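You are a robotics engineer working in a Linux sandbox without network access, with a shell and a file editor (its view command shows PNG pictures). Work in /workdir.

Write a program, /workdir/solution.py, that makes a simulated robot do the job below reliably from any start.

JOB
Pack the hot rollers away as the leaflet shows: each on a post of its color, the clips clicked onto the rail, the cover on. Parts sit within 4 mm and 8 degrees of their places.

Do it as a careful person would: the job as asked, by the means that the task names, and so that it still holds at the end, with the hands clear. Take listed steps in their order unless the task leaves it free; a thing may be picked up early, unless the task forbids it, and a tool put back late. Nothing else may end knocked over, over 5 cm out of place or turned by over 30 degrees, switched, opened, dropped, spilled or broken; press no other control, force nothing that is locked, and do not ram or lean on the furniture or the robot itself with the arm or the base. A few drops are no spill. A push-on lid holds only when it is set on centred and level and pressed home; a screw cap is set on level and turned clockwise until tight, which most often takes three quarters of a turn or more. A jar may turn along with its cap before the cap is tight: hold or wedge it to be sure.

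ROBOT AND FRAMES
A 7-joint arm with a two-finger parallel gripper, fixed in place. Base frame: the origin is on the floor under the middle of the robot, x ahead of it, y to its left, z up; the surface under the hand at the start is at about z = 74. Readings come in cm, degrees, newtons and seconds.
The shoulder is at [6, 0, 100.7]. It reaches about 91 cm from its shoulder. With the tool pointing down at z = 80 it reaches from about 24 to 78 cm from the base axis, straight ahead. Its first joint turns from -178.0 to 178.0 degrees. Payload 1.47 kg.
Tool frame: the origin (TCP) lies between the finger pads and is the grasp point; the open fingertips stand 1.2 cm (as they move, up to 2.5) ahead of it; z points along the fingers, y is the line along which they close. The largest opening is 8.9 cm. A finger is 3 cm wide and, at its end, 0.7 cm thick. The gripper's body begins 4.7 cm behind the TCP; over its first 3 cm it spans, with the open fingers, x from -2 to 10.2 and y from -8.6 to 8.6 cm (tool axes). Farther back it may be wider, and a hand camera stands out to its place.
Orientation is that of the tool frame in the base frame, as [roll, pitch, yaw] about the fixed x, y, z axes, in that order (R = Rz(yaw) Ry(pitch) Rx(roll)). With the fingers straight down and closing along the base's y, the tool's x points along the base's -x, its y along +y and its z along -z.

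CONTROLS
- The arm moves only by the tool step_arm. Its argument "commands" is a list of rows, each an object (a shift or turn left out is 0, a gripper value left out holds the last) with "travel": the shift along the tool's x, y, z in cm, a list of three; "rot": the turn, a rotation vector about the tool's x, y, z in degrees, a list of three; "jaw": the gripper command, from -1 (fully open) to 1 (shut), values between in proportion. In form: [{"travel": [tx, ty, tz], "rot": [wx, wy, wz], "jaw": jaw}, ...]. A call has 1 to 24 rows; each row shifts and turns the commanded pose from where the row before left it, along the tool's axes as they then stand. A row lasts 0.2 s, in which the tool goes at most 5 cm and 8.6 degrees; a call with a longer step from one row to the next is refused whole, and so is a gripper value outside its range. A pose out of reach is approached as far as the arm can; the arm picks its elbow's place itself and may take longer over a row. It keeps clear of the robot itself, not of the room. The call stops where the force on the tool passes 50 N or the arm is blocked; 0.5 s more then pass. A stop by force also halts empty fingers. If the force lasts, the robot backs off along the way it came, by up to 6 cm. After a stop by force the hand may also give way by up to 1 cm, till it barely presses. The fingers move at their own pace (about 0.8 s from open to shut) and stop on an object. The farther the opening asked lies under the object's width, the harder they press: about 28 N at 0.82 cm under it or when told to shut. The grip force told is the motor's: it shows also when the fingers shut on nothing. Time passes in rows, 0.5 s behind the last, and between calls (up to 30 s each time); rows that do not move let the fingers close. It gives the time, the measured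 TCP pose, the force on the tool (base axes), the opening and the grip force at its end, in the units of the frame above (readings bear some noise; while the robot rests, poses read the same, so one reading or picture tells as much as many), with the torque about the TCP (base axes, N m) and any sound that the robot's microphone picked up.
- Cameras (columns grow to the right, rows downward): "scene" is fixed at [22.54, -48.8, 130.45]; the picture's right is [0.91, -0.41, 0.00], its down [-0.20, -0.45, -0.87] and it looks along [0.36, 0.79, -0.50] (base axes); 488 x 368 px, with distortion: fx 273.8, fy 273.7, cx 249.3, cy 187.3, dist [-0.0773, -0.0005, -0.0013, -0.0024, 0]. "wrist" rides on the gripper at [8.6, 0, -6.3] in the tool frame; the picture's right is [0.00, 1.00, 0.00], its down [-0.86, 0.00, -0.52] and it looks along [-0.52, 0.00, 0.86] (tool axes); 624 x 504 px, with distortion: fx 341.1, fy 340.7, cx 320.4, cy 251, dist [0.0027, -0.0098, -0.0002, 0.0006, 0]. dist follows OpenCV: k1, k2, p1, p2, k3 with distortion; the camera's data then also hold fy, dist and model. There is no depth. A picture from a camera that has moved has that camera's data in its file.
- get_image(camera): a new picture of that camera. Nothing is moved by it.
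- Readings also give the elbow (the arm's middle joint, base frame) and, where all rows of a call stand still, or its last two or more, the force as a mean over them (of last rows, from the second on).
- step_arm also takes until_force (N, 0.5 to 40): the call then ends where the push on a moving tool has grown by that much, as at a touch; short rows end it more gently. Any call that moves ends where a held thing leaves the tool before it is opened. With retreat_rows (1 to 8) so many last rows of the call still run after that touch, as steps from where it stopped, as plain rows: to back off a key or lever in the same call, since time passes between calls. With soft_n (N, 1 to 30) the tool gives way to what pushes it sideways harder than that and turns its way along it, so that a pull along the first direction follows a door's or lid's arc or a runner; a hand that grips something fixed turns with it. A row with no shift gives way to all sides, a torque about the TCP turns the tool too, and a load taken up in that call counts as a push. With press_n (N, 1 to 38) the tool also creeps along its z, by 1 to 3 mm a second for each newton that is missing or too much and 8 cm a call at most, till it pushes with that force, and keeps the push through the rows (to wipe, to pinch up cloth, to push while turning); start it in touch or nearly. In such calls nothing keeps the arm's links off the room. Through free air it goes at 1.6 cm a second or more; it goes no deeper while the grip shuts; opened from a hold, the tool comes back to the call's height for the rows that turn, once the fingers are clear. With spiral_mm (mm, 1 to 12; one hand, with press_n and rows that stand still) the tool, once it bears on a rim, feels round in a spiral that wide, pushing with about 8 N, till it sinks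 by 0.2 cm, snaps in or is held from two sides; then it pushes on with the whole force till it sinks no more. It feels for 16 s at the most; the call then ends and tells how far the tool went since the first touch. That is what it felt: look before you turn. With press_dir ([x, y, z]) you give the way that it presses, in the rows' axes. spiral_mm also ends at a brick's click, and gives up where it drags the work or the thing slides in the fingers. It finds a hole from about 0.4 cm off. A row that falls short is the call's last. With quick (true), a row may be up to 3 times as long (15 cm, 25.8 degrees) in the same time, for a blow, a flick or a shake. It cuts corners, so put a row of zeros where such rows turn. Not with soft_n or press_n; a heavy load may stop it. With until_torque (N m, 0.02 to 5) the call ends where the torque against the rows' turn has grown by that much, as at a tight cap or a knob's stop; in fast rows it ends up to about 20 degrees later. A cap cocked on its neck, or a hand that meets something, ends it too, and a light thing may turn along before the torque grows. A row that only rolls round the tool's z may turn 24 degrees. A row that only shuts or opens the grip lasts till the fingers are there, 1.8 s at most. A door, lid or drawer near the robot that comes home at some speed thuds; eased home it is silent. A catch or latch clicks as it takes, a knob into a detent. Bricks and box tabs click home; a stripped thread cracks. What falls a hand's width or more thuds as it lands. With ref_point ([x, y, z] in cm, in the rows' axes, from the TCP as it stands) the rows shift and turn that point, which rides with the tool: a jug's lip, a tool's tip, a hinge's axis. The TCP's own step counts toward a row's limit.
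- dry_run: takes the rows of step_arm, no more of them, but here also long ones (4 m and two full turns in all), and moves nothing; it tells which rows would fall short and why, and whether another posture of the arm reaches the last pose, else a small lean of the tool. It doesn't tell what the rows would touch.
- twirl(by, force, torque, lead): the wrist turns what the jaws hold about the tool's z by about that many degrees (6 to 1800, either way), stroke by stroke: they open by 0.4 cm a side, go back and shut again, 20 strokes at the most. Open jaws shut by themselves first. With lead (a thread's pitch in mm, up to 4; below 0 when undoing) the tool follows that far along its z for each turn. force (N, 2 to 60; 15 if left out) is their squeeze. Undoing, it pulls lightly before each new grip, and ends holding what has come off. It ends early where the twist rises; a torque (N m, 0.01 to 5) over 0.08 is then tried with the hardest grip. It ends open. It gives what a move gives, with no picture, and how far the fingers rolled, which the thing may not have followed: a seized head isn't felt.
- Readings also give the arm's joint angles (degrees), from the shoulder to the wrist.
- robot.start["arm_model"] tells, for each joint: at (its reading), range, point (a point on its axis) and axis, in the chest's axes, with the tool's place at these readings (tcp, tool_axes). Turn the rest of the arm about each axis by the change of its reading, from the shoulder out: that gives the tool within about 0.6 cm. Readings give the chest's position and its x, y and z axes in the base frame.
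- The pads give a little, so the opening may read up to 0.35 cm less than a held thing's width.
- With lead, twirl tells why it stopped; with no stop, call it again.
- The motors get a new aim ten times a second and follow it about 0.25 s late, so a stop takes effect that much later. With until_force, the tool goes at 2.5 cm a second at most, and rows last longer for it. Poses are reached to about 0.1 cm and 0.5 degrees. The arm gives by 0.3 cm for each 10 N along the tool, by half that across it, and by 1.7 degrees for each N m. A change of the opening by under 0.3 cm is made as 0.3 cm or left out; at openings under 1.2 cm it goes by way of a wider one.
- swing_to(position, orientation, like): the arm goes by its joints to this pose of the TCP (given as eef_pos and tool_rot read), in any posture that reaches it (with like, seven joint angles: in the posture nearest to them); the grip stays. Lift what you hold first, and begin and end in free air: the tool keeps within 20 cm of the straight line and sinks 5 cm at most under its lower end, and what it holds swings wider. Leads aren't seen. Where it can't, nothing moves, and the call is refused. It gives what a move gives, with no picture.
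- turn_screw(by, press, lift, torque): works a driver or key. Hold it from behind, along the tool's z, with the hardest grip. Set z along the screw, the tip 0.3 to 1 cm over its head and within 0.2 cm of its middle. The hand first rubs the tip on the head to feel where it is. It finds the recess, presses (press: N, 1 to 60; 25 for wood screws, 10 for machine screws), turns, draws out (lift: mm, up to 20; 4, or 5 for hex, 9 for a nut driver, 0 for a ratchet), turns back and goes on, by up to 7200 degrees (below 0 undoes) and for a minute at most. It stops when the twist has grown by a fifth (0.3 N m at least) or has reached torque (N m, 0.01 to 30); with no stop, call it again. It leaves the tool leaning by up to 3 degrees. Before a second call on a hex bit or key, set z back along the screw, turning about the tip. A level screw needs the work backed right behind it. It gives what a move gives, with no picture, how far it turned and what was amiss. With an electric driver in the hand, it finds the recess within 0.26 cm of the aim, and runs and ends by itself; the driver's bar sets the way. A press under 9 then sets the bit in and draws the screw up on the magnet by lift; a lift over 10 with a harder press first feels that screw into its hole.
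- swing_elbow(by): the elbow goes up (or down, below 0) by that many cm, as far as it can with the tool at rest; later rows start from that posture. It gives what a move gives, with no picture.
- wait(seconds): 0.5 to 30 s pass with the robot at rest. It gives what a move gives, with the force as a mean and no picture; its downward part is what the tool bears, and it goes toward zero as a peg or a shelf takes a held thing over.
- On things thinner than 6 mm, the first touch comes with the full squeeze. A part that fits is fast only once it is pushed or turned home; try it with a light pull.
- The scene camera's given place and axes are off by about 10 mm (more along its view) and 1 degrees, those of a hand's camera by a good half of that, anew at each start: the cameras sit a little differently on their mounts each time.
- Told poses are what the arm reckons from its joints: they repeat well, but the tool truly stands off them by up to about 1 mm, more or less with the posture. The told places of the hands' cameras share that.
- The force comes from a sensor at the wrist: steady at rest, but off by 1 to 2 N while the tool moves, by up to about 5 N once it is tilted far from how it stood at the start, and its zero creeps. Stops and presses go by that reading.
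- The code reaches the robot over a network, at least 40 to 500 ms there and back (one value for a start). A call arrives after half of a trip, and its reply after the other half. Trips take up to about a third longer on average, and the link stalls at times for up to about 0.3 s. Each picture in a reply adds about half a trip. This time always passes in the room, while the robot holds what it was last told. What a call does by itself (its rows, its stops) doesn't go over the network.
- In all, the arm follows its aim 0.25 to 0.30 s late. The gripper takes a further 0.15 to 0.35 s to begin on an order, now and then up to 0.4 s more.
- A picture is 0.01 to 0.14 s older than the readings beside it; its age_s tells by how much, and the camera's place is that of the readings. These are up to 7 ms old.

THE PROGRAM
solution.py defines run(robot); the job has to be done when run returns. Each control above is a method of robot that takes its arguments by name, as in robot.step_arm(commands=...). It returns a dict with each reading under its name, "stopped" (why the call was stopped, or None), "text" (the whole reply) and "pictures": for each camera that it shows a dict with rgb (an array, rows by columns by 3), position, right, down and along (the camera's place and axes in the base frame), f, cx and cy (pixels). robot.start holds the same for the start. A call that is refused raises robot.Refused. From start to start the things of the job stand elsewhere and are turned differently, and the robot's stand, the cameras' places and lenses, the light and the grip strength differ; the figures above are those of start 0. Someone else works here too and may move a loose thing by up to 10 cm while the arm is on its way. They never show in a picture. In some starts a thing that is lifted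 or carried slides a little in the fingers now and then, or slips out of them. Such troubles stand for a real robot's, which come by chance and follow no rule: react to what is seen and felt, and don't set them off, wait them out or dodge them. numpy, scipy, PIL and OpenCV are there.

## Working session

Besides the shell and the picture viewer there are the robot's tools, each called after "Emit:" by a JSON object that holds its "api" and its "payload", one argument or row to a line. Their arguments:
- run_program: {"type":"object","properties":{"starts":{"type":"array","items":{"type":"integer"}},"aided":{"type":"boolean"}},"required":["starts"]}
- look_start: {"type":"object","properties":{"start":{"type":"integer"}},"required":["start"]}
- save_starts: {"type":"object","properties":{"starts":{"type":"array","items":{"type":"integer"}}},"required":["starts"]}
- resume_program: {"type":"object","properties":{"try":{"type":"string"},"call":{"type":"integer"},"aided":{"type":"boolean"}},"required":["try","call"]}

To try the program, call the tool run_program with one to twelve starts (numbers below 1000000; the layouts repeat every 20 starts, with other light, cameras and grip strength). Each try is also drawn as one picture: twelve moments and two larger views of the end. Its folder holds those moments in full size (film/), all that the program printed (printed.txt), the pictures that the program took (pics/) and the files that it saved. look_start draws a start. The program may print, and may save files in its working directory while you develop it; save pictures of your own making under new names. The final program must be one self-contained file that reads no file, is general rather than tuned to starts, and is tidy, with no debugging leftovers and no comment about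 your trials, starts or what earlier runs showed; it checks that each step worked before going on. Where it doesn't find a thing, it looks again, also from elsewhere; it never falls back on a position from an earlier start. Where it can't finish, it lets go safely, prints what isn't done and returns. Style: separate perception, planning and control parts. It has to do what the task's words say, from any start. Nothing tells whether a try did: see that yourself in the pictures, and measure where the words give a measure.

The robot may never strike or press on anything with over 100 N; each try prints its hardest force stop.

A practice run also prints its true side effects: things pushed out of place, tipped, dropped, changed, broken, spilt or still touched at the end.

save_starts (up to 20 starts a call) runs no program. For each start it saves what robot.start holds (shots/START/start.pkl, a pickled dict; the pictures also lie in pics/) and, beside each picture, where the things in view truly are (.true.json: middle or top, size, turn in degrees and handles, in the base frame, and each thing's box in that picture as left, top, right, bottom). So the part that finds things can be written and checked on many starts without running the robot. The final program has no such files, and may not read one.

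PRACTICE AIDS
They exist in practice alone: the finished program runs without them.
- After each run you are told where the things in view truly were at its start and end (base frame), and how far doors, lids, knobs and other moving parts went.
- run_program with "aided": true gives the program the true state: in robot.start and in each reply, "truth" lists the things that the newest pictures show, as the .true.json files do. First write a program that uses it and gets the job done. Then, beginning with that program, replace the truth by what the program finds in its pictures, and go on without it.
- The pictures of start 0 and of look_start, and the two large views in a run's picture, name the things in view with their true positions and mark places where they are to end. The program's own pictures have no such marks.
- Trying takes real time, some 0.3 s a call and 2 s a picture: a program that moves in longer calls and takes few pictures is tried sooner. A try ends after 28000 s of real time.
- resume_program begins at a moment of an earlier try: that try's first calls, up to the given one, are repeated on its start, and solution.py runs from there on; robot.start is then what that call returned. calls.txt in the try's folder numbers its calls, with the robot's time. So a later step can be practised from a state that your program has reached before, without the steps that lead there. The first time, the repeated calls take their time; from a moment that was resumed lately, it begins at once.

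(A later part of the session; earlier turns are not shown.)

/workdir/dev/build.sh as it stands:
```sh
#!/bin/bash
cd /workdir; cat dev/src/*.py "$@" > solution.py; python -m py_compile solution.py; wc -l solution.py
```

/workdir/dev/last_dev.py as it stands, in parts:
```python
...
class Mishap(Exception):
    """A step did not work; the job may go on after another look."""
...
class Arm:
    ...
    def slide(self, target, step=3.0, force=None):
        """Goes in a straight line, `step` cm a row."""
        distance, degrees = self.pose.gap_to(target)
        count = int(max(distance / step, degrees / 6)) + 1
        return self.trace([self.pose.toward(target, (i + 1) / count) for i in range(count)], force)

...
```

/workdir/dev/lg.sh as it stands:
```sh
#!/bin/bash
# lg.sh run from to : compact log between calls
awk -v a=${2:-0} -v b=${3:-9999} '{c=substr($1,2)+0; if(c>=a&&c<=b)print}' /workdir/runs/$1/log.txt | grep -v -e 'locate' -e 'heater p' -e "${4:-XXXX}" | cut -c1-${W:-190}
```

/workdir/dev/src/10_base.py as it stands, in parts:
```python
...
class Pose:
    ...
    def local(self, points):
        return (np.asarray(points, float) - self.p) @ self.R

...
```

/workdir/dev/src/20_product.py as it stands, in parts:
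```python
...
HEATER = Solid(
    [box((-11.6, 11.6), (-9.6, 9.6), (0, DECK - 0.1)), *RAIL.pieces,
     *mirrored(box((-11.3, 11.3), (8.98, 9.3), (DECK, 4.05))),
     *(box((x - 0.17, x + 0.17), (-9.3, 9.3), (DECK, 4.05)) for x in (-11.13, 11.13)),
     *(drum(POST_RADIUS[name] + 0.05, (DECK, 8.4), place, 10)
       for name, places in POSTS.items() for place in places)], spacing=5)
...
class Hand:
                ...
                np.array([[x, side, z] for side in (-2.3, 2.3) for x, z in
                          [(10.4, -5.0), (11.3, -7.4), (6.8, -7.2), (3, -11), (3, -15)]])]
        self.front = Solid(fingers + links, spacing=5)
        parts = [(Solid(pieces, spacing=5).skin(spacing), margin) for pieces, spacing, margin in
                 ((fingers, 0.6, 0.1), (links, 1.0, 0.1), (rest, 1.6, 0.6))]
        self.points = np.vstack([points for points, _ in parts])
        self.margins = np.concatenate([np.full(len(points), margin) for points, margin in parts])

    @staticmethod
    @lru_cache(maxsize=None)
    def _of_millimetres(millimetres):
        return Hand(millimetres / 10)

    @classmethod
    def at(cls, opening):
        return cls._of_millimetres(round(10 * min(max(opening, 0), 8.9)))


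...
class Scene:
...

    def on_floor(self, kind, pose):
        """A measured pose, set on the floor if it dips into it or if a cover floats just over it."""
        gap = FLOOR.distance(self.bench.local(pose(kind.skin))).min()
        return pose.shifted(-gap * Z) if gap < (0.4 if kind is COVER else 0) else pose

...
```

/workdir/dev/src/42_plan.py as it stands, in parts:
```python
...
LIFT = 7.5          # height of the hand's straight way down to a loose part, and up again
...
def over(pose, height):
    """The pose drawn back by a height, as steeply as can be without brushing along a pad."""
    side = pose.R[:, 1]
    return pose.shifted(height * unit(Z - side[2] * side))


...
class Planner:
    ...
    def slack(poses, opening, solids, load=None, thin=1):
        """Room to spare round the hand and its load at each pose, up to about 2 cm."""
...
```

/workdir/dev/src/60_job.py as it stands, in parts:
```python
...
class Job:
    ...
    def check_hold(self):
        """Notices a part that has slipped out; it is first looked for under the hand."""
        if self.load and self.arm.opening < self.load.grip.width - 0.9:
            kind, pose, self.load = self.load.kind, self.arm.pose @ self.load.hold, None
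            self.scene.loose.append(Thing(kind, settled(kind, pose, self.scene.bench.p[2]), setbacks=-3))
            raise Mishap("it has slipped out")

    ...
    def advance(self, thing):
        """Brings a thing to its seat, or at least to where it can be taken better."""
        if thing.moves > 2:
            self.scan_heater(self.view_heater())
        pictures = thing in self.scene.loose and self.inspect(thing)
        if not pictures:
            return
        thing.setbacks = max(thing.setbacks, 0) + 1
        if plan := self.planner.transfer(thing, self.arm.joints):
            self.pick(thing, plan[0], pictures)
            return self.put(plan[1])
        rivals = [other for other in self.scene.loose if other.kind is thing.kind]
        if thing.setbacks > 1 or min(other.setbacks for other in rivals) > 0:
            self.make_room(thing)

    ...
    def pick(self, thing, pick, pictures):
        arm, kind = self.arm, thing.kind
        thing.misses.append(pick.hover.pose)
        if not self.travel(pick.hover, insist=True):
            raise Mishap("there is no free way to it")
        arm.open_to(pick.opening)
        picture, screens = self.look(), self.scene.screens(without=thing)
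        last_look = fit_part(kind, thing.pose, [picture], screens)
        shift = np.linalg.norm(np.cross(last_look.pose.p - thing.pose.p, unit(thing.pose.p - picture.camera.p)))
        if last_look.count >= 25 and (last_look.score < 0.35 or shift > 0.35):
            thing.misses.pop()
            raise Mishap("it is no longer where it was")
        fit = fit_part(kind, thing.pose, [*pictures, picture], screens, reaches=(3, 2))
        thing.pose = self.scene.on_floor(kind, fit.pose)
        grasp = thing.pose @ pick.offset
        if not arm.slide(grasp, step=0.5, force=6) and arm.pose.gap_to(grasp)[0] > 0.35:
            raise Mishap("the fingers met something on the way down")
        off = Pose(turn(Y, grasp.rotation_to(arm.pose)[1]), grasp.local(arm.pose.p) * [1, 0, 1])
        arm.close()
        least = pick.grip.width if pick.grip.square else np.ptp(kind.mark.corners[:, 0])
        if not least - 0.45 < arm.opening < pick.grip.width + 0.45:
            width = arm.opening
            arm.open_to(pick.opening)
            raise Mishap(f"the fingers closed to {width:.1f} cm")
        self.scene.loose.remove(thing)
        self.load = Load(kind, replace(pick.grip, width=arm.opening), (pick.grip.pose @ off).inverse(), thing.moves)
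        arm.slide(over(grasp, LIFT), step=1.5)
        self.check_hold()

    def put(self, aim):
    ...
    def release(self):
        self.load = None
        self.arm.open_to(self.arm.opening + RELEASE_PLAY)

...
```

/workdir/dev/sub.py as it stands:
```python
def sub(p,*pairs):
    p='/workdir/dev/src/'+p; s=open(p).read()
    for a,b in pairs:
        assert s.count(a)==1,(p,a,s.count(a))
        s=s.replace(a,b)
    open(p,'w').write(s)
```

```bash
cd /workdir; W=135 dev/lg.sh 018_start227 640 726 "scan \|seated\| pick " | tail -42; echo; W=135 dev/lg.sh 018_start238 177 302 "scan \|seated\| pick \|held" | grep -v "step_arm  .* w [48]\." | tail -36
```

```text
[640 1338s] insert -> True
[641 1341s]     step_arm  [25.33 42.87 88.8 ] F [-0.2  0.8 -0.3] w 8.88   
[647 1350s] inspect True clip [29.28 43.64 79.64] tilt91 err[-0.02 -0.06  0.04] T92
[647 1350s] r127 transfer 23.2s None
[653 1389s] inspect True pink r [31.6  43.84 81.62] tilt1 err[ 0.   -0.06  0.02] T0
[653 1389s] r129 transfer 0.6s ('aim', 1, 'w', 2.28, 'lean', 0, 'tilt', 1, 'open', 4.279999999999999, array([ 60.,   8.,   0., 115.,  -
[655 1399s]     step_arm  [31.38 43.66 92.23] F [ 0.1 -0.3 -0.2] w 4.24   
[657 1404s]     step_arm 6 [31.48 43.85 84.64] F [ 0.  -0.3 -0.1] w 4.24   
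[658 1406s]     step_arm  [31.49 43.9  84.68] F [-0.2 -0.5  0.5] w 2.2   
[662 1413s] r131 held p180 0.80 n64 moved [-0.07  0.04  0.15] [-0.07 -1.39  0.  ] pink r [48.48 24.67 85.36] tilt1 err[-0.02 -0.03 -0.0
[662 1413s] set down pink r [48.43 24.59 78.02] tilt0 err[-0.07 -0.11 -7.38] T2 target [48.48 24.64 81.2 ] tilt 0
[663 1418s]     step_arm 4 [48.46 24.64 81.74] F [-0.3 -0.2 -0.6] w 2.2   
[664 1421s]     step_arm 4 [48.45 24.64 81.06] F [ 0.1 -0.2  0.4] w 2.2 stopped in row 11  
[665 1422s]     step_arm  [48.45 24.64 81.06] F [ 0.2 -0.1 -0.2] w 2.84   
[667 1427s]     step_arm  [48.44 24.57 88.77] F [ 0.1 -0.4 -0.3] w 8.88   
[672 1436s]     posture off [  66.    3.    0.  122.  -10.   52. -108.] [  50.    3.   16.  122.  -11.   52. -108.]
[673 1436s] inspect True clip [29.24 43.6  79.64] tilt93 err[-0.06 -0.1   0.04] T92
[673 1436s] r133 transfer 21.3s None
[679 1473s] inspect True pink r [27.91 47.37 81.51] tilt1 err[-0.09 -0.13 -0.09] T180
[679 1473s] r135 transfer 0.6s ('aim', 1, 'w', 2.28, 'lean', 0, 'tilt', 1, 'open', 4.279999999999999, array([ 65.,  13.,   0., 109.,   
[681 1482s]     step_arm  [27.99 47.38 92.14] F [ 0.2 -0.4 -0.3] w 4.32   
[683 1487s]     step_arm 6 [27.94 47.38 84.66] F [ 0.  -0.4 -0.1] w 4.32   
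[684 1488s]     step_arm  [27.95 47.39 84.67] F [ 0.2 -0.2 -0.1] w 2.2   
[688 1496s] r137 held p188 0.78 n67 moved [0. 0. 0.] [0. 0. 0.] pink r [51.31 13.25 85.58] tilt0 err[-0.09 -0.05 -0.02] T179 0.0s
[688 1496s] set down pink r [51.3  13.29 78.02] tilt0 err[-0.1  -0.01 -7.58] T179 target [51.29 13.28 81.13] tilt 0
[689 1501s]     step_arm 4 [51.31 13.29 81.65] F [ 0.  -0.5 -0.3] w 2.2   
[690 1504s]     step_arm 4 [51.31 13.27 81.08] F [ 0.1 -0.3  0.2] w 2.2 stopped in row 10  
[691 1505s]     step_arm  [51.31 13.27 81.08] F [ 0.  -0.3 -0.2] w 2.84   
[693 1510s]     step_arm  [51.29 13.28 88.57] F [-0.1 -0.4 -0.2] w 8.84   
[698 1521s]     posture off [  66.    3.    0.  122.  -10.   52. -108.] [  48.    3.   18.  122.  -11.   52. -107.]
[699 1521s] inspect True clip [29.26 43.58 79.65] tilt92 err[-0.04 -0.12  0.05] T92
[699 1521s] r139 transfer 4.3s ('aim', 2, 'w', np.float64(3.2618553125078646), 'lean', 92, 'tilt', 0, 'open', np.float64(4.661855312507
[701 1536s]     step_arm  [29.49 43.76 89.  ] F [-0.1 -0.5 -0.4] w 4.6   
[703 1541s]     step_arm 6 [29.49 43.73 81.53] F [ 0.1 -0.4 -0.2] w 4.6   
[704 1546s]     step_arm  [30.04 43.47 81.59] F [ 6.7 -4.9  1.3] w 2.44   
[708 1552s] r141 held p193 0.37 n119 moved [ 0.04 -0.08 -0.26] [ 0.36 -0.61 -0.16] clip [59.56 21.91 83.23] tilt93 err[0.06 0.21 0.23] 
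[708 1552s] set down clip [59.68 21.8  76.02] tilt92 err[ 0.18  0.1  -6.98] T92 target [59.9  21.72 77.65] tilt 0
[709 1556s]     step_arm 4 [60.17 21.81 82.87] F [ 2.1  0.1 -3.3] w 2.4 stopped in row 10  
[710 1558s]     step_arm  [60.02 21.73 82.9 ] F [ 0.  -0.5 -0.2] w 2.96   
[712 1561s]     step_arm  [59.86 21.8  85.09] F [-1.2  1.  -0.9] w 8.88   
[719 1574s] inspect False clip [59.68 21.8  76.04] tilt90 err[-0.12 -0.2  -4.96] T98
[725 1594s] r143 REFIND 0.41 n116 [87.25  5.72 74.88]

[211 401s]     step_arm  [16.6  48.74 84.72] F [0.  0.3 0.3] w 2.88   
[213 404s] insert -> True
[220 414s] inspect True pink r [13.78 48.69 79.63] tilt89 err[-0.02  0.09  0.03] T90
[220 414s] r043 transfer 8.2s ('aim', 2, 'w', np.float64(6.109413124010644), 'lean', 89, 'tilt', 0, 'open', np.float64(8.10941312401064
[224 437s]     step_arm 6 [13.82 48.69 81.04] F [-0.2  0.1  0. ] w 8.06   
[225 443s]     step_arm  [14.27 48.66 81.16] F [ 4.3 -1.7  2.5] w 5.73   
[226 444s] LET GO <run_path>.Mishap: it has slipped out
[233 455s]       new pink r [11.83 47.69 79.67] tilt88 err[0.03 0.09 0.07] T90
[233 455s] inspect False pink r [13.79 48.47 76.13] tilt90 err[ 1.99  0.87 -3.47] T90
[240 470s] inspect True pink r [11.81 47.65 79.61] tilt89 err[0.01 0.05 0.01] T90
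[240 470s] r047 transfer 3.7s ('aim', 2, 'w', np.float64(2.4399999999902398), 'lean', 104, 'tilt', 15, 'open', np.float64(3.03999999999
[242 484s]     step_arm  [11.69 47.19 88.96] F [-0.1  0.4  0.2] w 3.04   
[244 486s]     step_arm 6 [11.65 47.21 86.94] F [-0.1  0.2  0.4] w 3.04 stopped in row 7:  
[244 486s] LET GO <run_path>.Mishap: the fingers met something on the way down
[252 500s] inspect True pink r [11.81 47.64 79.58] tilt90 err[ 0.01  0.04 -0.02] T90
[252 500s] r050 transfer 3.8s ('aim', 2, 'w', np.float64(2.43999999999024), 'lean', 75, 'tilt', 15, 'open', np.float64(3.03999999999024
[255 518s]     step_arm  [11.63 47.16 88.87] F [0.2 0.  0.3] w 3.01   
[257 521s]     step_arm 6 [11.62 47.25 86.86] F [-0.1 -0.3  1.2] w 3.01 stopped in row 7:  
[257 521s] LET GO <run_path>.Mishap: the fingers met something on the way down
[265 533s] inspect True pink r [11.82 47.61 79.59] tilt90 err[ 0.02  0.01 -0.01] T90
[265 533s] r053 transfer 4.7s ('aim', 2, 'w', np.float64(2.4442001692178037), 'lean', 105, 'tilt', 19, 'open', np.float64(3.84420016921
[267 548s]     step_arm  [ 9.79 47.9  89.16] F [0.  0.  0.2] w 3.84   
[269 552s]     step_arm 6 [10.47 47.66 83.79] F [-2.5  1.  -1. ] w 3.87 stopped in row 13  
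[269 552s] LET GO <run_path>.Mishap: the fingers met something on the way down
[279 571s] inspect True pink r [11.94 47.5  79.58] tilt90 err[ 0.04  0.   -0.02] T90
[279 571s] r056 transfer 5.2s ('aim', 2, 'w', np.float64(2.442160482163202), 'lean', 105, 'tilt', 19, 'open', np.float64(3.042160482163
[282 592s]     step_arm  [10.1  48.72 89.27] F [0.1 0.  0.4] w 3.04   
[284 596s]     step_arm 6 [10.59 48.52 85.78] F [-1.7  0.5  0.3] w 3.04 stopped in row 10  
[284 596s] LET GO <run_path>.Mishap: the fingers met something on the way down
[295 616s] inspect True pink r [11.97 47.49 79.61] tilt89 err[ 0.07 -0.01  0.01] T90
[295 616s] r059 transfer 5.5s ('aim', 2, 'w', np.float64(5.039082318398611), 'lean', 89, 'tilt', 0, 'open', np.float64(5.63908231839861
[297 632s]     step_arm  [12.41 47.89 88.74] F [-0.1 -0.1  0.2] w 5.63   
[299 636s]     step_arm 6 [12.49 47.89 81.18] F [-0.2 -0.1  0.4] w 5.63   
[300 638s]     step_arm  [11.95 48.   81.36] F [-8.8  1.   3.6] w 3.52   
[302 643s]     swing_to  [13.57 47.17 92.08] F [0.1 0.2 0.4] w 0.0  {'heard': 'thud'} 
[302 643s] LET GO <run_path>.Mishap: it has slipped out
```

```bash
cd /workdir
python - <<'E'
exec(open('/workdir/dev/sub.py').read())
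sub('42_plan.py',('''                if self.slack([pose], pick.grip.width, others[:1])[0] > 0 \\
''','''                if self._closes_freely(pose, pick.grip, others) \\
'''),('''    @staticmethod
    def _attitudes(load, aim):
''','''    def _closes_freely(self, pose, grip, others):
        """Closing fingers must miss the floor; on a part that may turn between them, all else as well."""
        if grip.square:
            return self.slack([pose], grip.width, others[:1])[0] > 0
        return self.slack([pose], max(grip.width - 2, 1.8), others)[0] > 0

    @staticmethod
    def _attitudes(load, aim):
'''))
sub('20_product.py',('''    def on_floor(self, kind, pose):
''','''    def on_heater(self, pose):
        return (np.abs(self.heater.local(pose.p)[:2]) < HEATER.high[:2] + 1).all()

    def on_floor(self, kind, pose):
'''))
sub('60_job.py',('''        if thing.moves > 2:
            self.scan_heater''','''        if thing.moves > 2 or self.scene.on_heater(thing.pose):
            self.scan_heater'''),('''        arm.slide(over(grasp, LIFT), step=1.5)
        self.check_hold()
''','''        free = arm.slide(over(grasp, LIFT), step=1.5, force=None if pick.grip.square else 7)
        self.check_hold()
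        if not (free or pick.grip.square):
            arm.slide(grasp, step=0.3, force=10)
            self.release()
            self.scene.loose.append(thing)
            raise Mishap("it is caught on something")
'''))
E
dev/build.sh; (timeout 200 python dev/t_mc3.py 1 14 > /tmp/a.txt 2>&1 &) ; timeout 200 python dev/t_mc3.py 2 24 r > /tmp/b.txt 2>&1; while pgrep -f t_mc3 >/dev/null; do sleep 3; done; cat /tmp/a.txt /tmp/b.txt | grep -v " 0 (" ; wc -l /tmp/a.txt /tmp/b.txt; dev/build.sh dev/dbg.py dev/drops.py
```

```text
1935 solution.py
clip (26.9, 56.6) [ 8.2 -3.5] [1.  0.2] 1 (2, False) 28s
clip (19, 49) [-4.   1.4] [0.9 0.4] 3 (2, False) 58s
clip (59, 41) [-2.6  2.2] [-1.   0.2] 3 (2, False) 41s
clip (54, 36) [-0.3  1.8] [1.  0.3] 1 (2, False) 28s
pink (59, 41) [3.3 1.9] [-1.   0.1] 1 (2, False) 23s
pink (54, 46) [4.3 4.6] [-0.5  0.9] 1 (2, False) 20s
pink (19, 49) [-6.9  1.9] [-0.9 -0.5] 1 (2, False) 24s
pink (59, 41) [-2.6  2.5] [ 0.9 -0.4] 1 (2, False) 17s
pink (19, 49) [-7.5 -3.5] [-1.  0.] 1 (2, False) 26s
   5 /tmp/a.txt
  22 /tmp/b.txt
  27 total
2062 solution.py
```

```bash
cd /workdir; pkill -f t_mc3; dev/build.sh; cp solution.py dev/final_v2.py; grep -c "truth\|_log\|pickle" solution.py; awk 'length>120' solution.py | wc -l; python -c "import solution"
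```

```text
1935 solution.py
0
0
```

Emit:
{"api": "run_program", "payload": {
  "starts": [318,304,312,314,302,307,310,315]
}}

```text
start 318: the program ran to its end; ended at 1355 s after 698 calls; force stops 0; side effects: none; picture: runs/019_start318/film.png
truly, at the start (base frame, cm): large purple roller middle [54.3, 40.4, 78.0], turned 74.0 degrees; large purple roller middle [56.0, 46.7, 78.0], turned -61.0 degrees; medium teal roller middle [43.1, 52.6, 78.0], turned 171.0 degrees; medium teal roller middle [57.0, 33.1, 78.0], turned -50.0 degrees; small pink roller middle [52.4, 53.8, 78.0], turned 137.0 degrees; small pink roller middle [57.6, 52.7, 78.0], turned 165.0 degrees; small pink roller middle [49.9, 64.1, 78.0], turned -77.0 degrees; clear cover middle [-13.1, 40.1, 79.8], turned -5.0 degrees; claw clip middle [34.0, 44.3, 75.8], turned 133.0 degrees; claw clip middle [20.1, 33.1, 75.8], turned -136.0 degrees; claw clip middle [13.7, 34.9, 75.8], turned 16.0 degrees; claw clip middle [57.4, 60.3, 75.8], turned 48.0 degrees; claw clip middle [31.4, 27.3, 75.2], turned -76.0 degrees; claw clip middle [41.3, 29.3, 75.8], turned -105.0 degrees; claw clip middle [38.9, 42.8, 75.8], turned -171.0 degrees; roller heater middle [19.0, 49.0, 79.1], turned 0.0 degrees
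truly, at the end (base frame, cm): large purple roller middle [17.8, 54.1, 81.6], turned 111.0 degrees; large purple roller middle [11.6, 54.0, 81.6], turned -27.0 degrees; medium teal roller middle [26.4, 54.0, 81.6], turned -170.0 degrees; medium teal roller middle [26.4, 48.7, 81.6], turned -22.0 degrees; small pink roller middle [16.3, 48.4, 81.6], turned 166.0 degrees; small pink roller middle [11.2, 48.4, 81.6], turned -32.0 degrees; small pink roller middle [21.2, 48.5, 81.6], turned 70.0 degrees; clear cover middle [19.1, 49.1, 83.4], turned 0.0 degrees; claw clip middle [19.0, 43.4, 80.7], turned 0.0 degrees; claw clip middle [16.2, 43.4, 80.7], turned 0.0 degrees; claw clip middle [27.4, 43.4, 80.7], turned 0.0 degrees; claw clip middle [13.4, 43.4, 80.7], turned 0.0 degrees; claw clip middle [10.6, 43.4, 80.7], turned 0.0 degrees; claw clip middle [21.8, 43.4, 80.7], turned -180.0 degrees; claw clip middle [24.6, 43.4, 80.7], turned 0.0 degrees; roller heater middle [19.0, 49.0, 79.1], turned 0.0 degrees
clip: the fingers met something on the way down; looking again
The rollers and clips are packed and the cover is on.

start 304: the program ran to its end; ended at 1543 s after 749 calls; force stops 0; side effects: none; picture: runs/019_start304/film.png
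truly, at the start (base frame, cm): large purple roller middle [63.7, 47.4, 75.8], turned 94.0 degrees; large purple roller middle [51.1, 44.8, 78.0], turned 175.0 degrees; medium teal roller middle [46.9, 65.9, 78.0], turned 78.0 degrees; medium teal roller middle [35.4, 53.7, 78.0], turned -165.0 degrees; small pink roller middle [50.5, 59.8, 78.0], turned 52.0 degrees; small pink roller middle [42.0, 39.4, 78.0], turned 104.0 degrees; small pink roller middle [33.2, 34.6, 78.0], turned -22.0 degrees; clear cover middle [-11.7, 40.1, 79.8], turned 104.0 degrees; claw clip middle [45.6, 56.8, 75.8], turned 160.0 degrees; claw clip middle [44.4, 33.5, 75.8], turned -3.0 degrees; claw clip middle [20.3, 29.9, 75.8], turned -77.0 degrees; claw clip middle [59.4, 54.8, 75.3], turned -8.0 degrees; claw clip middle [48.0, 37.8, 75.8], turned 21.0 degrees; claw clip middle [41.4, 58.0, 75.8], turned -69.0 degrees; claw clip middle [47.4, 27.8, 75.3], turned -89.0 degrees; roller heater middle [19.0, 49.0, 79.1], turned 0.0 degrees
truly, at the end (base frame, cm): large purple roller middle [11.5, 54.0, 81.6], turned 75.0 degrees; large purple roller middle [17.8, 54.0, 81.6], turned -158.0 degrees; medium teal roller middle [26.5, 48.7, 81.6], turned 169.0 degrees; medium teal roller middle [26.5, 54.0, 81.6], turned -166.0 degrees; small pink roller middle [11.2, 48.4, 81.6], turned 5.0 degrees; small pink roller middle [16.2, 48.4, 81.6], turned 135.0 degrees; small pink roller middle [21.2, 48.5, 81.6], turned -7.0 degrees; clear cover middle [19.1, 49.1, 83.4], turned 0.0 degrees; claw clip middle [27.4, 43.4, 80.7], turned 0.0 degrees; claw clip middle [21.8, 43.4, 80.7], turned 0.0 degrees; claw clip middle [10.6, 43.4, 80.7], turned 0.0 degrees; claw clip middle [13.4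, 43.4, 80.7], turned 0.0 degrees; claw clip middle [19.0, 43.4, 80.7], turned 179.0 degrees; claw clip middle [24.6, 43.4, 80.7], turned 0.0 degrees; claw clip middle [16.2, 43.4, 80.7], turned 0.0 degrees; roller heater middle [19.0, 49.0, 79.1], turned 0.0 degrees
truly, parts that move: red mailer left inner wall turns from 90 (shut) to 0 (open) degrees: 0 at the start, 0 to 0 on the way, 0 at the end
The rollers and clips are packed and the cover is on.

start 312: the program ran to its end; ended at 1431 s after 658 calls; force stops 0; side effects: none; picture: runs/019_start312/film.png
truly, at the start (base frame, cm): large purple roller middle [48.8, 26.5, 78.0], turned -171.0 degrees; large purple roller middle [61.7, 8.8, 78.0], turned -110.0 degrees; medium teal roller middle [34.2, 38.8, 78.0], turned 179.0 degrees; medium teal roller middle [68.2, 14.8, 78.0], turned 111.0 degrees; small pink roller middle [54.9, 10.4, 78.0], turned 107.0 degrees; small pink roller middle [45.9, 12.3, 78.0], turned 155.0 degrees; small pink roller middle [47.3, 5.6, 77.1], turned -2.0 degrees; clear cover middle [50.0, 74.0, 79.8], turned -33.0 degrees; claw clip middle [35.3, 26.8, 75.8], turned 174.0 degrees; claw clip middle [39.2, 11.1, 75.8], turned -10.0 degrees; claw clip middle [48.9, 20.5, 75.8], turned 166.0 degrees; claw clip middle [31.8, 21.5, 74.9], turned 164.0 degrees; claw clip middle [35.3, 33.1, 75.8], turned 1.0 degrees; claw clip middle [32.9, 11.8, 75.3], turned 176.0 degrees; claw clip middle [52.7, 16.3, 75.8], turned -37.0 degrees
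truly, at the end (base frame, cm): large purple roller middle [59.3, 53.6, 81.6], turned -18.0 degrees; large purple roller middle [59.2, 47.4, 81.6], turned 11.0 degrees; medium teal roller middle [53.8, 38.8, 81.6], turned 159.0 degrees; medium teal roller middle [59.2, 38.9, 81.6], turned 139.0 degrees; small pink roller middle [53.7, 54.0, 81.6], turned 69.0 degrees; small pink roller middle [53.6, 49.0, 81.6], turned -176.0 degrees; small pink roller middle [53.7, 44.0, 81.6], turned 35.0 degrees; clear cover middle [54.1, 46.1, 83.4], turned 90.0 degrees; claw clip middle [48.6, 40.6, 80.7], turned -89.0 degrees; claw clip middle [48.6, 46.2, 80.7], turned -90.0 degrees; claw clip middle [48.6, 51.8, 80.7], turned -90.0 degrees; claw clip middle [48.6, 43.4, 80.7], turned -89.0 degrees; claw clip middle [48.6, 37.8, 80.7], turned 90.0 degrees; claw clip middle [48.6, 49.0, 80.7], turned -90.0 degrees; claw clip middle [48.6, 54.6, 80.7], turned -90.0 degrees; roller heater middle [54.2, 46.2, 79.1], turned -90.0 degrees
truly, parts that move: red mailer left inner wall turns from 90 (shut) to 0 (open) degrees: 0 at the start, 0 to 0 on the way, 0 at the end
The rollers and clips are packed and the cover is on.

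start 314: the program ran to its end; ended at 1693 s after 815 calls; force stops 0; side effects: none; picture: runs/019_start314/film.png
truly, at the start (base frame, cm): large purple roller middle [65.3, 9.9, 78.0], turned -179.0 degrees; large purple roller middle [59.3, 11.4, 78.0], turned 46.0 degrees; medium teal roller middle [42.5, 29.3, 78.0], turned -41.0 degrees; medium teal roller middle [38.7, 43.4, 78.0], turned -179.0 degrees; small pink roller middle [54.4, 20.9, 78.0], turned 12.0 degrees; small pink roller middle [45.9, 9.2, 78.0], turned -147.0 degrees; small pink roller middle [35.6, 20.3, 78.0], turned 34.0 degrees; clear cover middle [45.4, 77.3, 79.8], turned -49.0 degrees; claw clip middle [41.4, 48.2, 75.8], turned 17.0 degrees; claw clip middle [36.7, 9.8, 75.8], turned -20.0 degrees; claw clip middle [41.4, 54.5, 75.8], turned -162.0 degrees; claw clip middle [52.2, 31.7, 75.8], turned 120.0 degrees; claw clip middle [70.6, 14.0, 75.8], turned -78.0 degrees; claw clip middle [66.0, 17.9, 75.8], turned -63.0 degrees; claw clip middle [39.3, 14.5, 75.8], turned -24.0 degrees; roller heater middle [54.0, 46.0, 79.1], turned -90.0 degrees
truly, at the end (base frame, cm): large purple roller middle [59.1, 53.4, 81.6], turned 75.0 degrees; large purple roller middle [59.0, 47.3, 81.6], turned 8.0 degrees; medium teal roller middle [53.6, 38.6, 81.6], turned -43.0 degrees; medium teal roller middle [59.0, 38.6, 81.6], turned 164.0 degrees; small pink roller middle [53.4, 43.8, 81.6], turned 25.0 degrees; small pink roller middle [53.4, 48.8, 81.6], turned -113.0 degrees; small pink roller middle [53.3, 53.9, 81.6], turned -40.0 degrees; clear cover middle [54.1, 46.1, 83.4], turned 90.0 degrees; claw clip middle [48.4, 46.0, 80.7], turned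 -90.0 degrees; claw clip middle [48.4, 43.2, 80.7], turned -89.0 degrees; claw clip middle [48.4, 37.6, 80.7], turned 90.0 degrees; claw clip middle [48.4, 48.8, 80.7], turned 90.0 degrees; claw clip middle [48.4, 51.6, 80.7], turned -90.0 degrees; claw clip middle [48.4, 54.4, 80.7], turned 90.0 degrees; claw clip middle [48.4, 40.4, 80.7], turned -89.0 degrees; roller heater middle [54.0, 46.0, 79.1], turned -90.0 degrees
clip: it has slipped out; looking again
clip: it has slipped out; looking again
clip: there is no place to put it; looking again
The rollers and clips are packed and the cover is on.

start 302: the program ran to its end; ended at 1379 s after 734 calls; force stops 0; side effects: none; picture: runs/019_start302/film.png
truly, at the start (base frame, cm): large purple roller middle [54.0, -56.3, 78.0], turned 165.0 degrees; large purple roller middle [50.6, -48.3, 78.0], turned -96.0 degrees; medium teal roller middle [37.4, -41.9, 78.0], turned -132.0 degrees; medium teal roller middle [45.2, -40.7, 78.0], turned -86.0 degrees; small pink roller middle [25.1, -48.6, 78.0], turned 69.0 degrees; small pink roller middle [30.2, -30.9, 78.0], turned -110.0 degrees; small pink roller middle [57.9, -44.7, 78.0], turned -103.0 degrees; clear cover middle [44.3, 14.9, 79.8], turned 180.0 degrees; claw clip middle [28.7, -15.7, 75.8], turned 32.0 degrees; claw clip middle [26.6, -59.2, 75.3], turned -91.0 degrees; claw clip middle [31.6, -55.4, 75.8], turned -152.0 degrees; claw clip middle [47.1, -56.2, 75.8], turned -45.0 degrees; claw clip middle [32.1, -47.0, 75.8], turned 154.0 degrees; claw clip middle [24.7, -33.9, 75.8], turned 145.0 degrees; claw clip middle [27.3, -22.1, 75.8], turned 94.0 degrees; roller heater middle [44.0, -19.0, 79.1], turned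 -90.0 degrees
truly, at the end (base frame, cm): large purple roller middle [49.0, -11.6, 81.6], turned -91.0 degrees; large purple roller middle [49.1, -17.8, 81.6], turned -68.0 degrees; medium teal roller middle [43.7, -26.4, 81.6], turned -115.0 degrees; medium teal roller middle [49.0, -26.4, 81.6], turned -71.0 degrees; small pink roller middle [43.4, -11.1, 81.6], turned 113.0 degrees; small pink roller middle [43.4, -21.2, 81.6], turned -95.0 degrees; small pink roller middle [43.5, -16.2, 81.6], turned -31.0 degrees; clear cover middle [44.1, -19.1, 83.4], turned 90.0 degrees; claw clip middle [38.4, -19.0, 80.7], turned 90.0 degrees; claw clip middle [38.4, -13.4, 80.7], turned -90.0 degrees; claw clip middle [38.4, -10.6, 80.7], turned -89.0 degrees; claw clip middle [38.4, -24.6, 80.7], turned -90.0 degrees; claw clip middle [38.4, -21.8, 80.7], turned -90.0 degrees; claw clip middle [38.4, -27.4, 80.7], turned 91.0 degrees; claw clip middle [38.4, -16.2, 80.7], turned -90.0 degrees; roller heater middle [44.0, -19.0, 79.1], turned -90.0 degrees
truly, parts that move: red mailer left inner wall turns from 90 (shut) to 0 (open) degrees: 0 at the start, 0 to 0 on the way, 0 at the end
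clip: it has slipped out; looking again
clip: it has slipped out; looking again
The rollers and clips are packed and the cover is on.

start 307: the program ran to its end; ended at 1128 s after 597 calls; force stops 0; side effects: none; picture: runs/019_start307/film.png
truly, at the start (base frame, cm): large purple roller middle [50.4, 29.2, 78.0], turned -62.0 degrees; large purple roller middle [41.2, 24.6, 78.0], turned 50.0 degrees; medium teal roller middle [51.9, 9.2, 78.0], turned -69.0 degrees; medium teal roller middle [38.4, 10.0, 78.0], turned 6.0 degrees; small pink roller middle [65.8, 17.3, 77.1], turned 72.0 degrees; small pink roller middle [63.6, 21.4, 78.0], turned 155.0 degrees; small pink roller middle [67.9, 26.7, 78.0], turned 162.0 degrees; clear cover middle [7.6, 56.6, 79.8], turned 62.0 degrees; claw clip middle [32.9, 16.9, 75.8], turned 91.0 degrees; claw clip middle [54.5, 15.5, 75.8], turned -33.0 degrees; claw clip middle [44.8, 21.4, 75.8], turned -24.0 degrees; claw clip middle [26.4, 24.5, 75.8], turned -90.0 degrees; claw clip middle [65.3, 34.5, 75.8], turned -35.0 degrees; claw clip middle [18.8, 36.1, 75.8], turned -64.0 degrees; claw clip middle [46.6, 26.4, 75.8], turned 35.0 degrees
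truly, at the end (base frame, cm): large purple roller middle [32.3, 51.2, 81.6], turned -32.0 degrees; large purple roller middle [36.7, 46.8, 81.6], turned 69.0 degrees; medium teal roller middle [42.8, 40.7, 81.6], turned -38.0 degrees; medium teal roller middle [38.8, 36.9, 81.6], turned 31.0 degrees; small pink roller middle [28.0, 47.6, 81.6], turned 134.0 degrees; small pink roller middle [31.6, 44.0, 81.6], turned -170.0 degrees; small pink roller middle [35.0, 40.5, 81.6], turned -168.0 degrees; clear cover middle [33.9, 42.6, 83.4], turned -45.0 degrees; claw clip middle [28.0, 40.5, 80.7], turned -45.0 degrees; claw clip middle [24.1, 44.4, 80.7], turned -45.0 degrees; claw clip middle [35.9, 32.5, 80.7], turned -45.0 degrees; claw clip middle [26.0, 42.4, 80.7], turned 135.0 degrees; claw clip middle [32.0, 36.5, 80.7], turned -45.0 degrees; claw clip middle [30.0, 38.5, 80.7], turned 135.0 degrees; claw clip middle [34.0, 34.5, 80.7], turned 135.0 degrees; roller heater middle [34.0, 42.4, 79.1], turned -45.0 degrees
truly, parts that move: red mailer left inner wall turns from 90 (shut) to 0 (open) degrees: 0 at the start, 0 to 0 on the way, 0 at the end
purple roller: the fingers closed to 0.0 cm; looking again
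The rollers and clips are packed and the cover is on.

start 310: the program ran to its end; ended at 1210 s after 616 calls; force stops 0; side effects: none; picture: runs/019_start310/film.png
truly, at the start (base frame, cm): large purple roller middle [35.3, 24.7, 78.0], turned 134.0 degrees; large purple roller middle [30.8, 50.6, 78.0], turned -21.0 degrees; medium teal roller middle [27.0, 30.1, 78.0], turned -56.0 degrees; medium teal roller middle [10.1, 52.4, 78.0], turned -115.0 degrees; small pink roller middle [37.1, 47.7, 78.0], turned -46.0 degrees; small pink roller middle [16.2, 39.1, 78.0], turned -140.0 degrees; small pink roller middle [54.5, 49.7, 78.0], turned 42.0 degrees; clear cover middle [-3.2, 76.3, 79.8], turned 47.0 degrees; claw clip middle [38.2, 40.4, 75.8], turned 179.0 degrees; claw clip middle [24.2, 43.2, 75.8], turned 143.0 degrees; claw clip middle [50.0, 47.0, 75.8], turned -65.0 degrees; claw clip middle [41.0, 33.9, 75.8], turned -162.0 degrees; claw clip middle [36.8, 32.3, 75.8], turned 4.0 degrees; claw clip middle [45.5, 36.6, 75.8], turned -61.0 degrees; claw clip middle [38.2, 53.5, 75.8], turned -99.0 degrees; roller heater middle [19.8, 63.6, 79.1], turned -45.0 degrees
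truly, at the end (base frame, cm): large purple roller middle [18.1, 72.5, 81.6], turned -48.0 degrees; large purple roller middle [22.4, 68.0, 81.6], turned -4.0 degrees; medium teal roller middle [24.7, 58.2, 81.6], turned -43.0 degrees; medium teal roller middle [28.6, 62.0, 81.6], turned -129.0 degrees; small pink roller middle [17.4, 65.2, 81.6], turned -31.0 degrees; small pink roller middle [20.9, 61.7, 81.6], turned -137.0 degrees; small pink roller middle [13.9, 68.7, 81.6], turned 83.0 degrees; clear cover middle [19.9, 63.7, 83.4], turned 135.0 degrees; claw clip middle [13.9, 61.7, 80.7], turned 135.0 degrees; claw clip middle [21.8, 53.8, 80.7], turned 135.0 degrees; claw clip middle [17.8, 57.7, 80.7], turned 136.0 degrees; claw clip middle [9.9, 65.6, 80.7], turned -45.0 degrees; claw clip middle [11.9, 63.7, 80.7], turned 135.0 degrees; claw clip middle [15.8, 59.7, 80.7], turned 134.0 degrees; claw clip middle [19.8, 55.7, 80.7], turned 135.0 degrees; roller heater middle [19.8, 63.7, 79.1], turned -45.0 degrees
pink roller: it has slipped out; looking again
clip: the fingers closed to 0.0 cm; looking again
The rollers and clips are packed and the cover is on.

start 315: the program ran to its end; ended at 1325 s after 589 calls; force stops 0; side effects: none; picture: runs/019_start315/film.png
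truly, at the start (base frame, cm): large purple roller middle [40.7, 43.2, 78.0], turned 23.0 degrees; large purple roller middle [59.1, 34.1, 78.0], turned -16.0 degrees; medium teal roller middle [20.9, 36.0, 78.0], turned -124.0 degrees; medium teal roller middle [33.1, 37.1, 78.0], turned 77.0 degrees; small pink roller middle [54.1, 30.3, 78.0], turned -122.0 degrees; small pink roller middle [45.3, 23.0, 78.0], turned -95.0 degrees; small pink roller middle [38.9, 23.8, 78.0], turned 34.0 degrees; clear cover middle [4.6, 74.2, 79.8], turned 130.0 degrees; claw clip middle [19.4, 44.5, 75.8], turned 168.0 degrees; claw clip middle [40.2, 36.3, 75.8], turned -8.0 degrees; claw clip middle [24.1, 31.0, 75.8], turned -129.0 degrees; claw clip middle [50.6, 39.7, 75.8], turned -9.0 degrees; claw clip middle [63.1, 37.6, 75.8], turned -21.0 degrees; claw clip middle [29.3, 26.6, 75.8], turned -138.0 degrees; claw clip middle [35.9, 20.6, 75.8], turned 102.0 degrees; roller heater middle [26.9, 56.6, 79.1], turned -45.0 degrees
truly, at the end (base frame, cm): large purple roller middle [29.6, 61.0, 81.6], turned 40.0 degrees; large purple roller middle [25.2, 65.3, 81.6], turned 33.0 degrees; medium teal roller middle [35.6, 54.9, 81.6], turned -128.0 degrees; medium teal roller middle [31.8, 51.1, 81.6], turned 89.0 degrees; small pink roller middle [28.0, 54.7, 81.6], turned -90.0 degrees; small pink roller middle [24.5, 58.2, 81.6], turned -53.0 degrees; small pink roller middle [20.9, 61.7, 81.6], turned 79.0 degrees; clear cover middle [27.0, 56.5, 83.4], turned 135.0 degrees; claw clip middle [24.9, 50.7, 80.7], turned 135.0 degrees; claw clip middle [19.0, 56.6, 80.7], turned 135.0 degrees; claw clip middle [20.9, 54.6, 80.7], turned -45.0 degrees; claw clip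 middle [17.0, 58.6, 80.7], turned 135.0 degrees; claw clip middle [28.9, 46.7, 80.7], turned -45.0 degrees; claw clip middle [22.9, 52.6, 80.7], turned 135.0 degrees; claw clip middle [26.9, 48.7, 80.7], turned -45.0 degrees; roller heater middle [26.9, 56.6, 79.1], turned -45.0 degrees
cover: the fingers closed to 0.0 cm; looking again
The rollers and clips are packed and the cover is on.
```

```bash
cd /workdir; ls; cmp solution.py dev/final_v2.py && echo same; wc -l solution.py; grep -n -i -E "truth|open\(|pickle|debug|imwrite" solution.py | head
```

```text
__pycache__
dev
mont.py
pics
runs
shots
solution.py
start0
truth.txt
v
same
1935 solution.py
```

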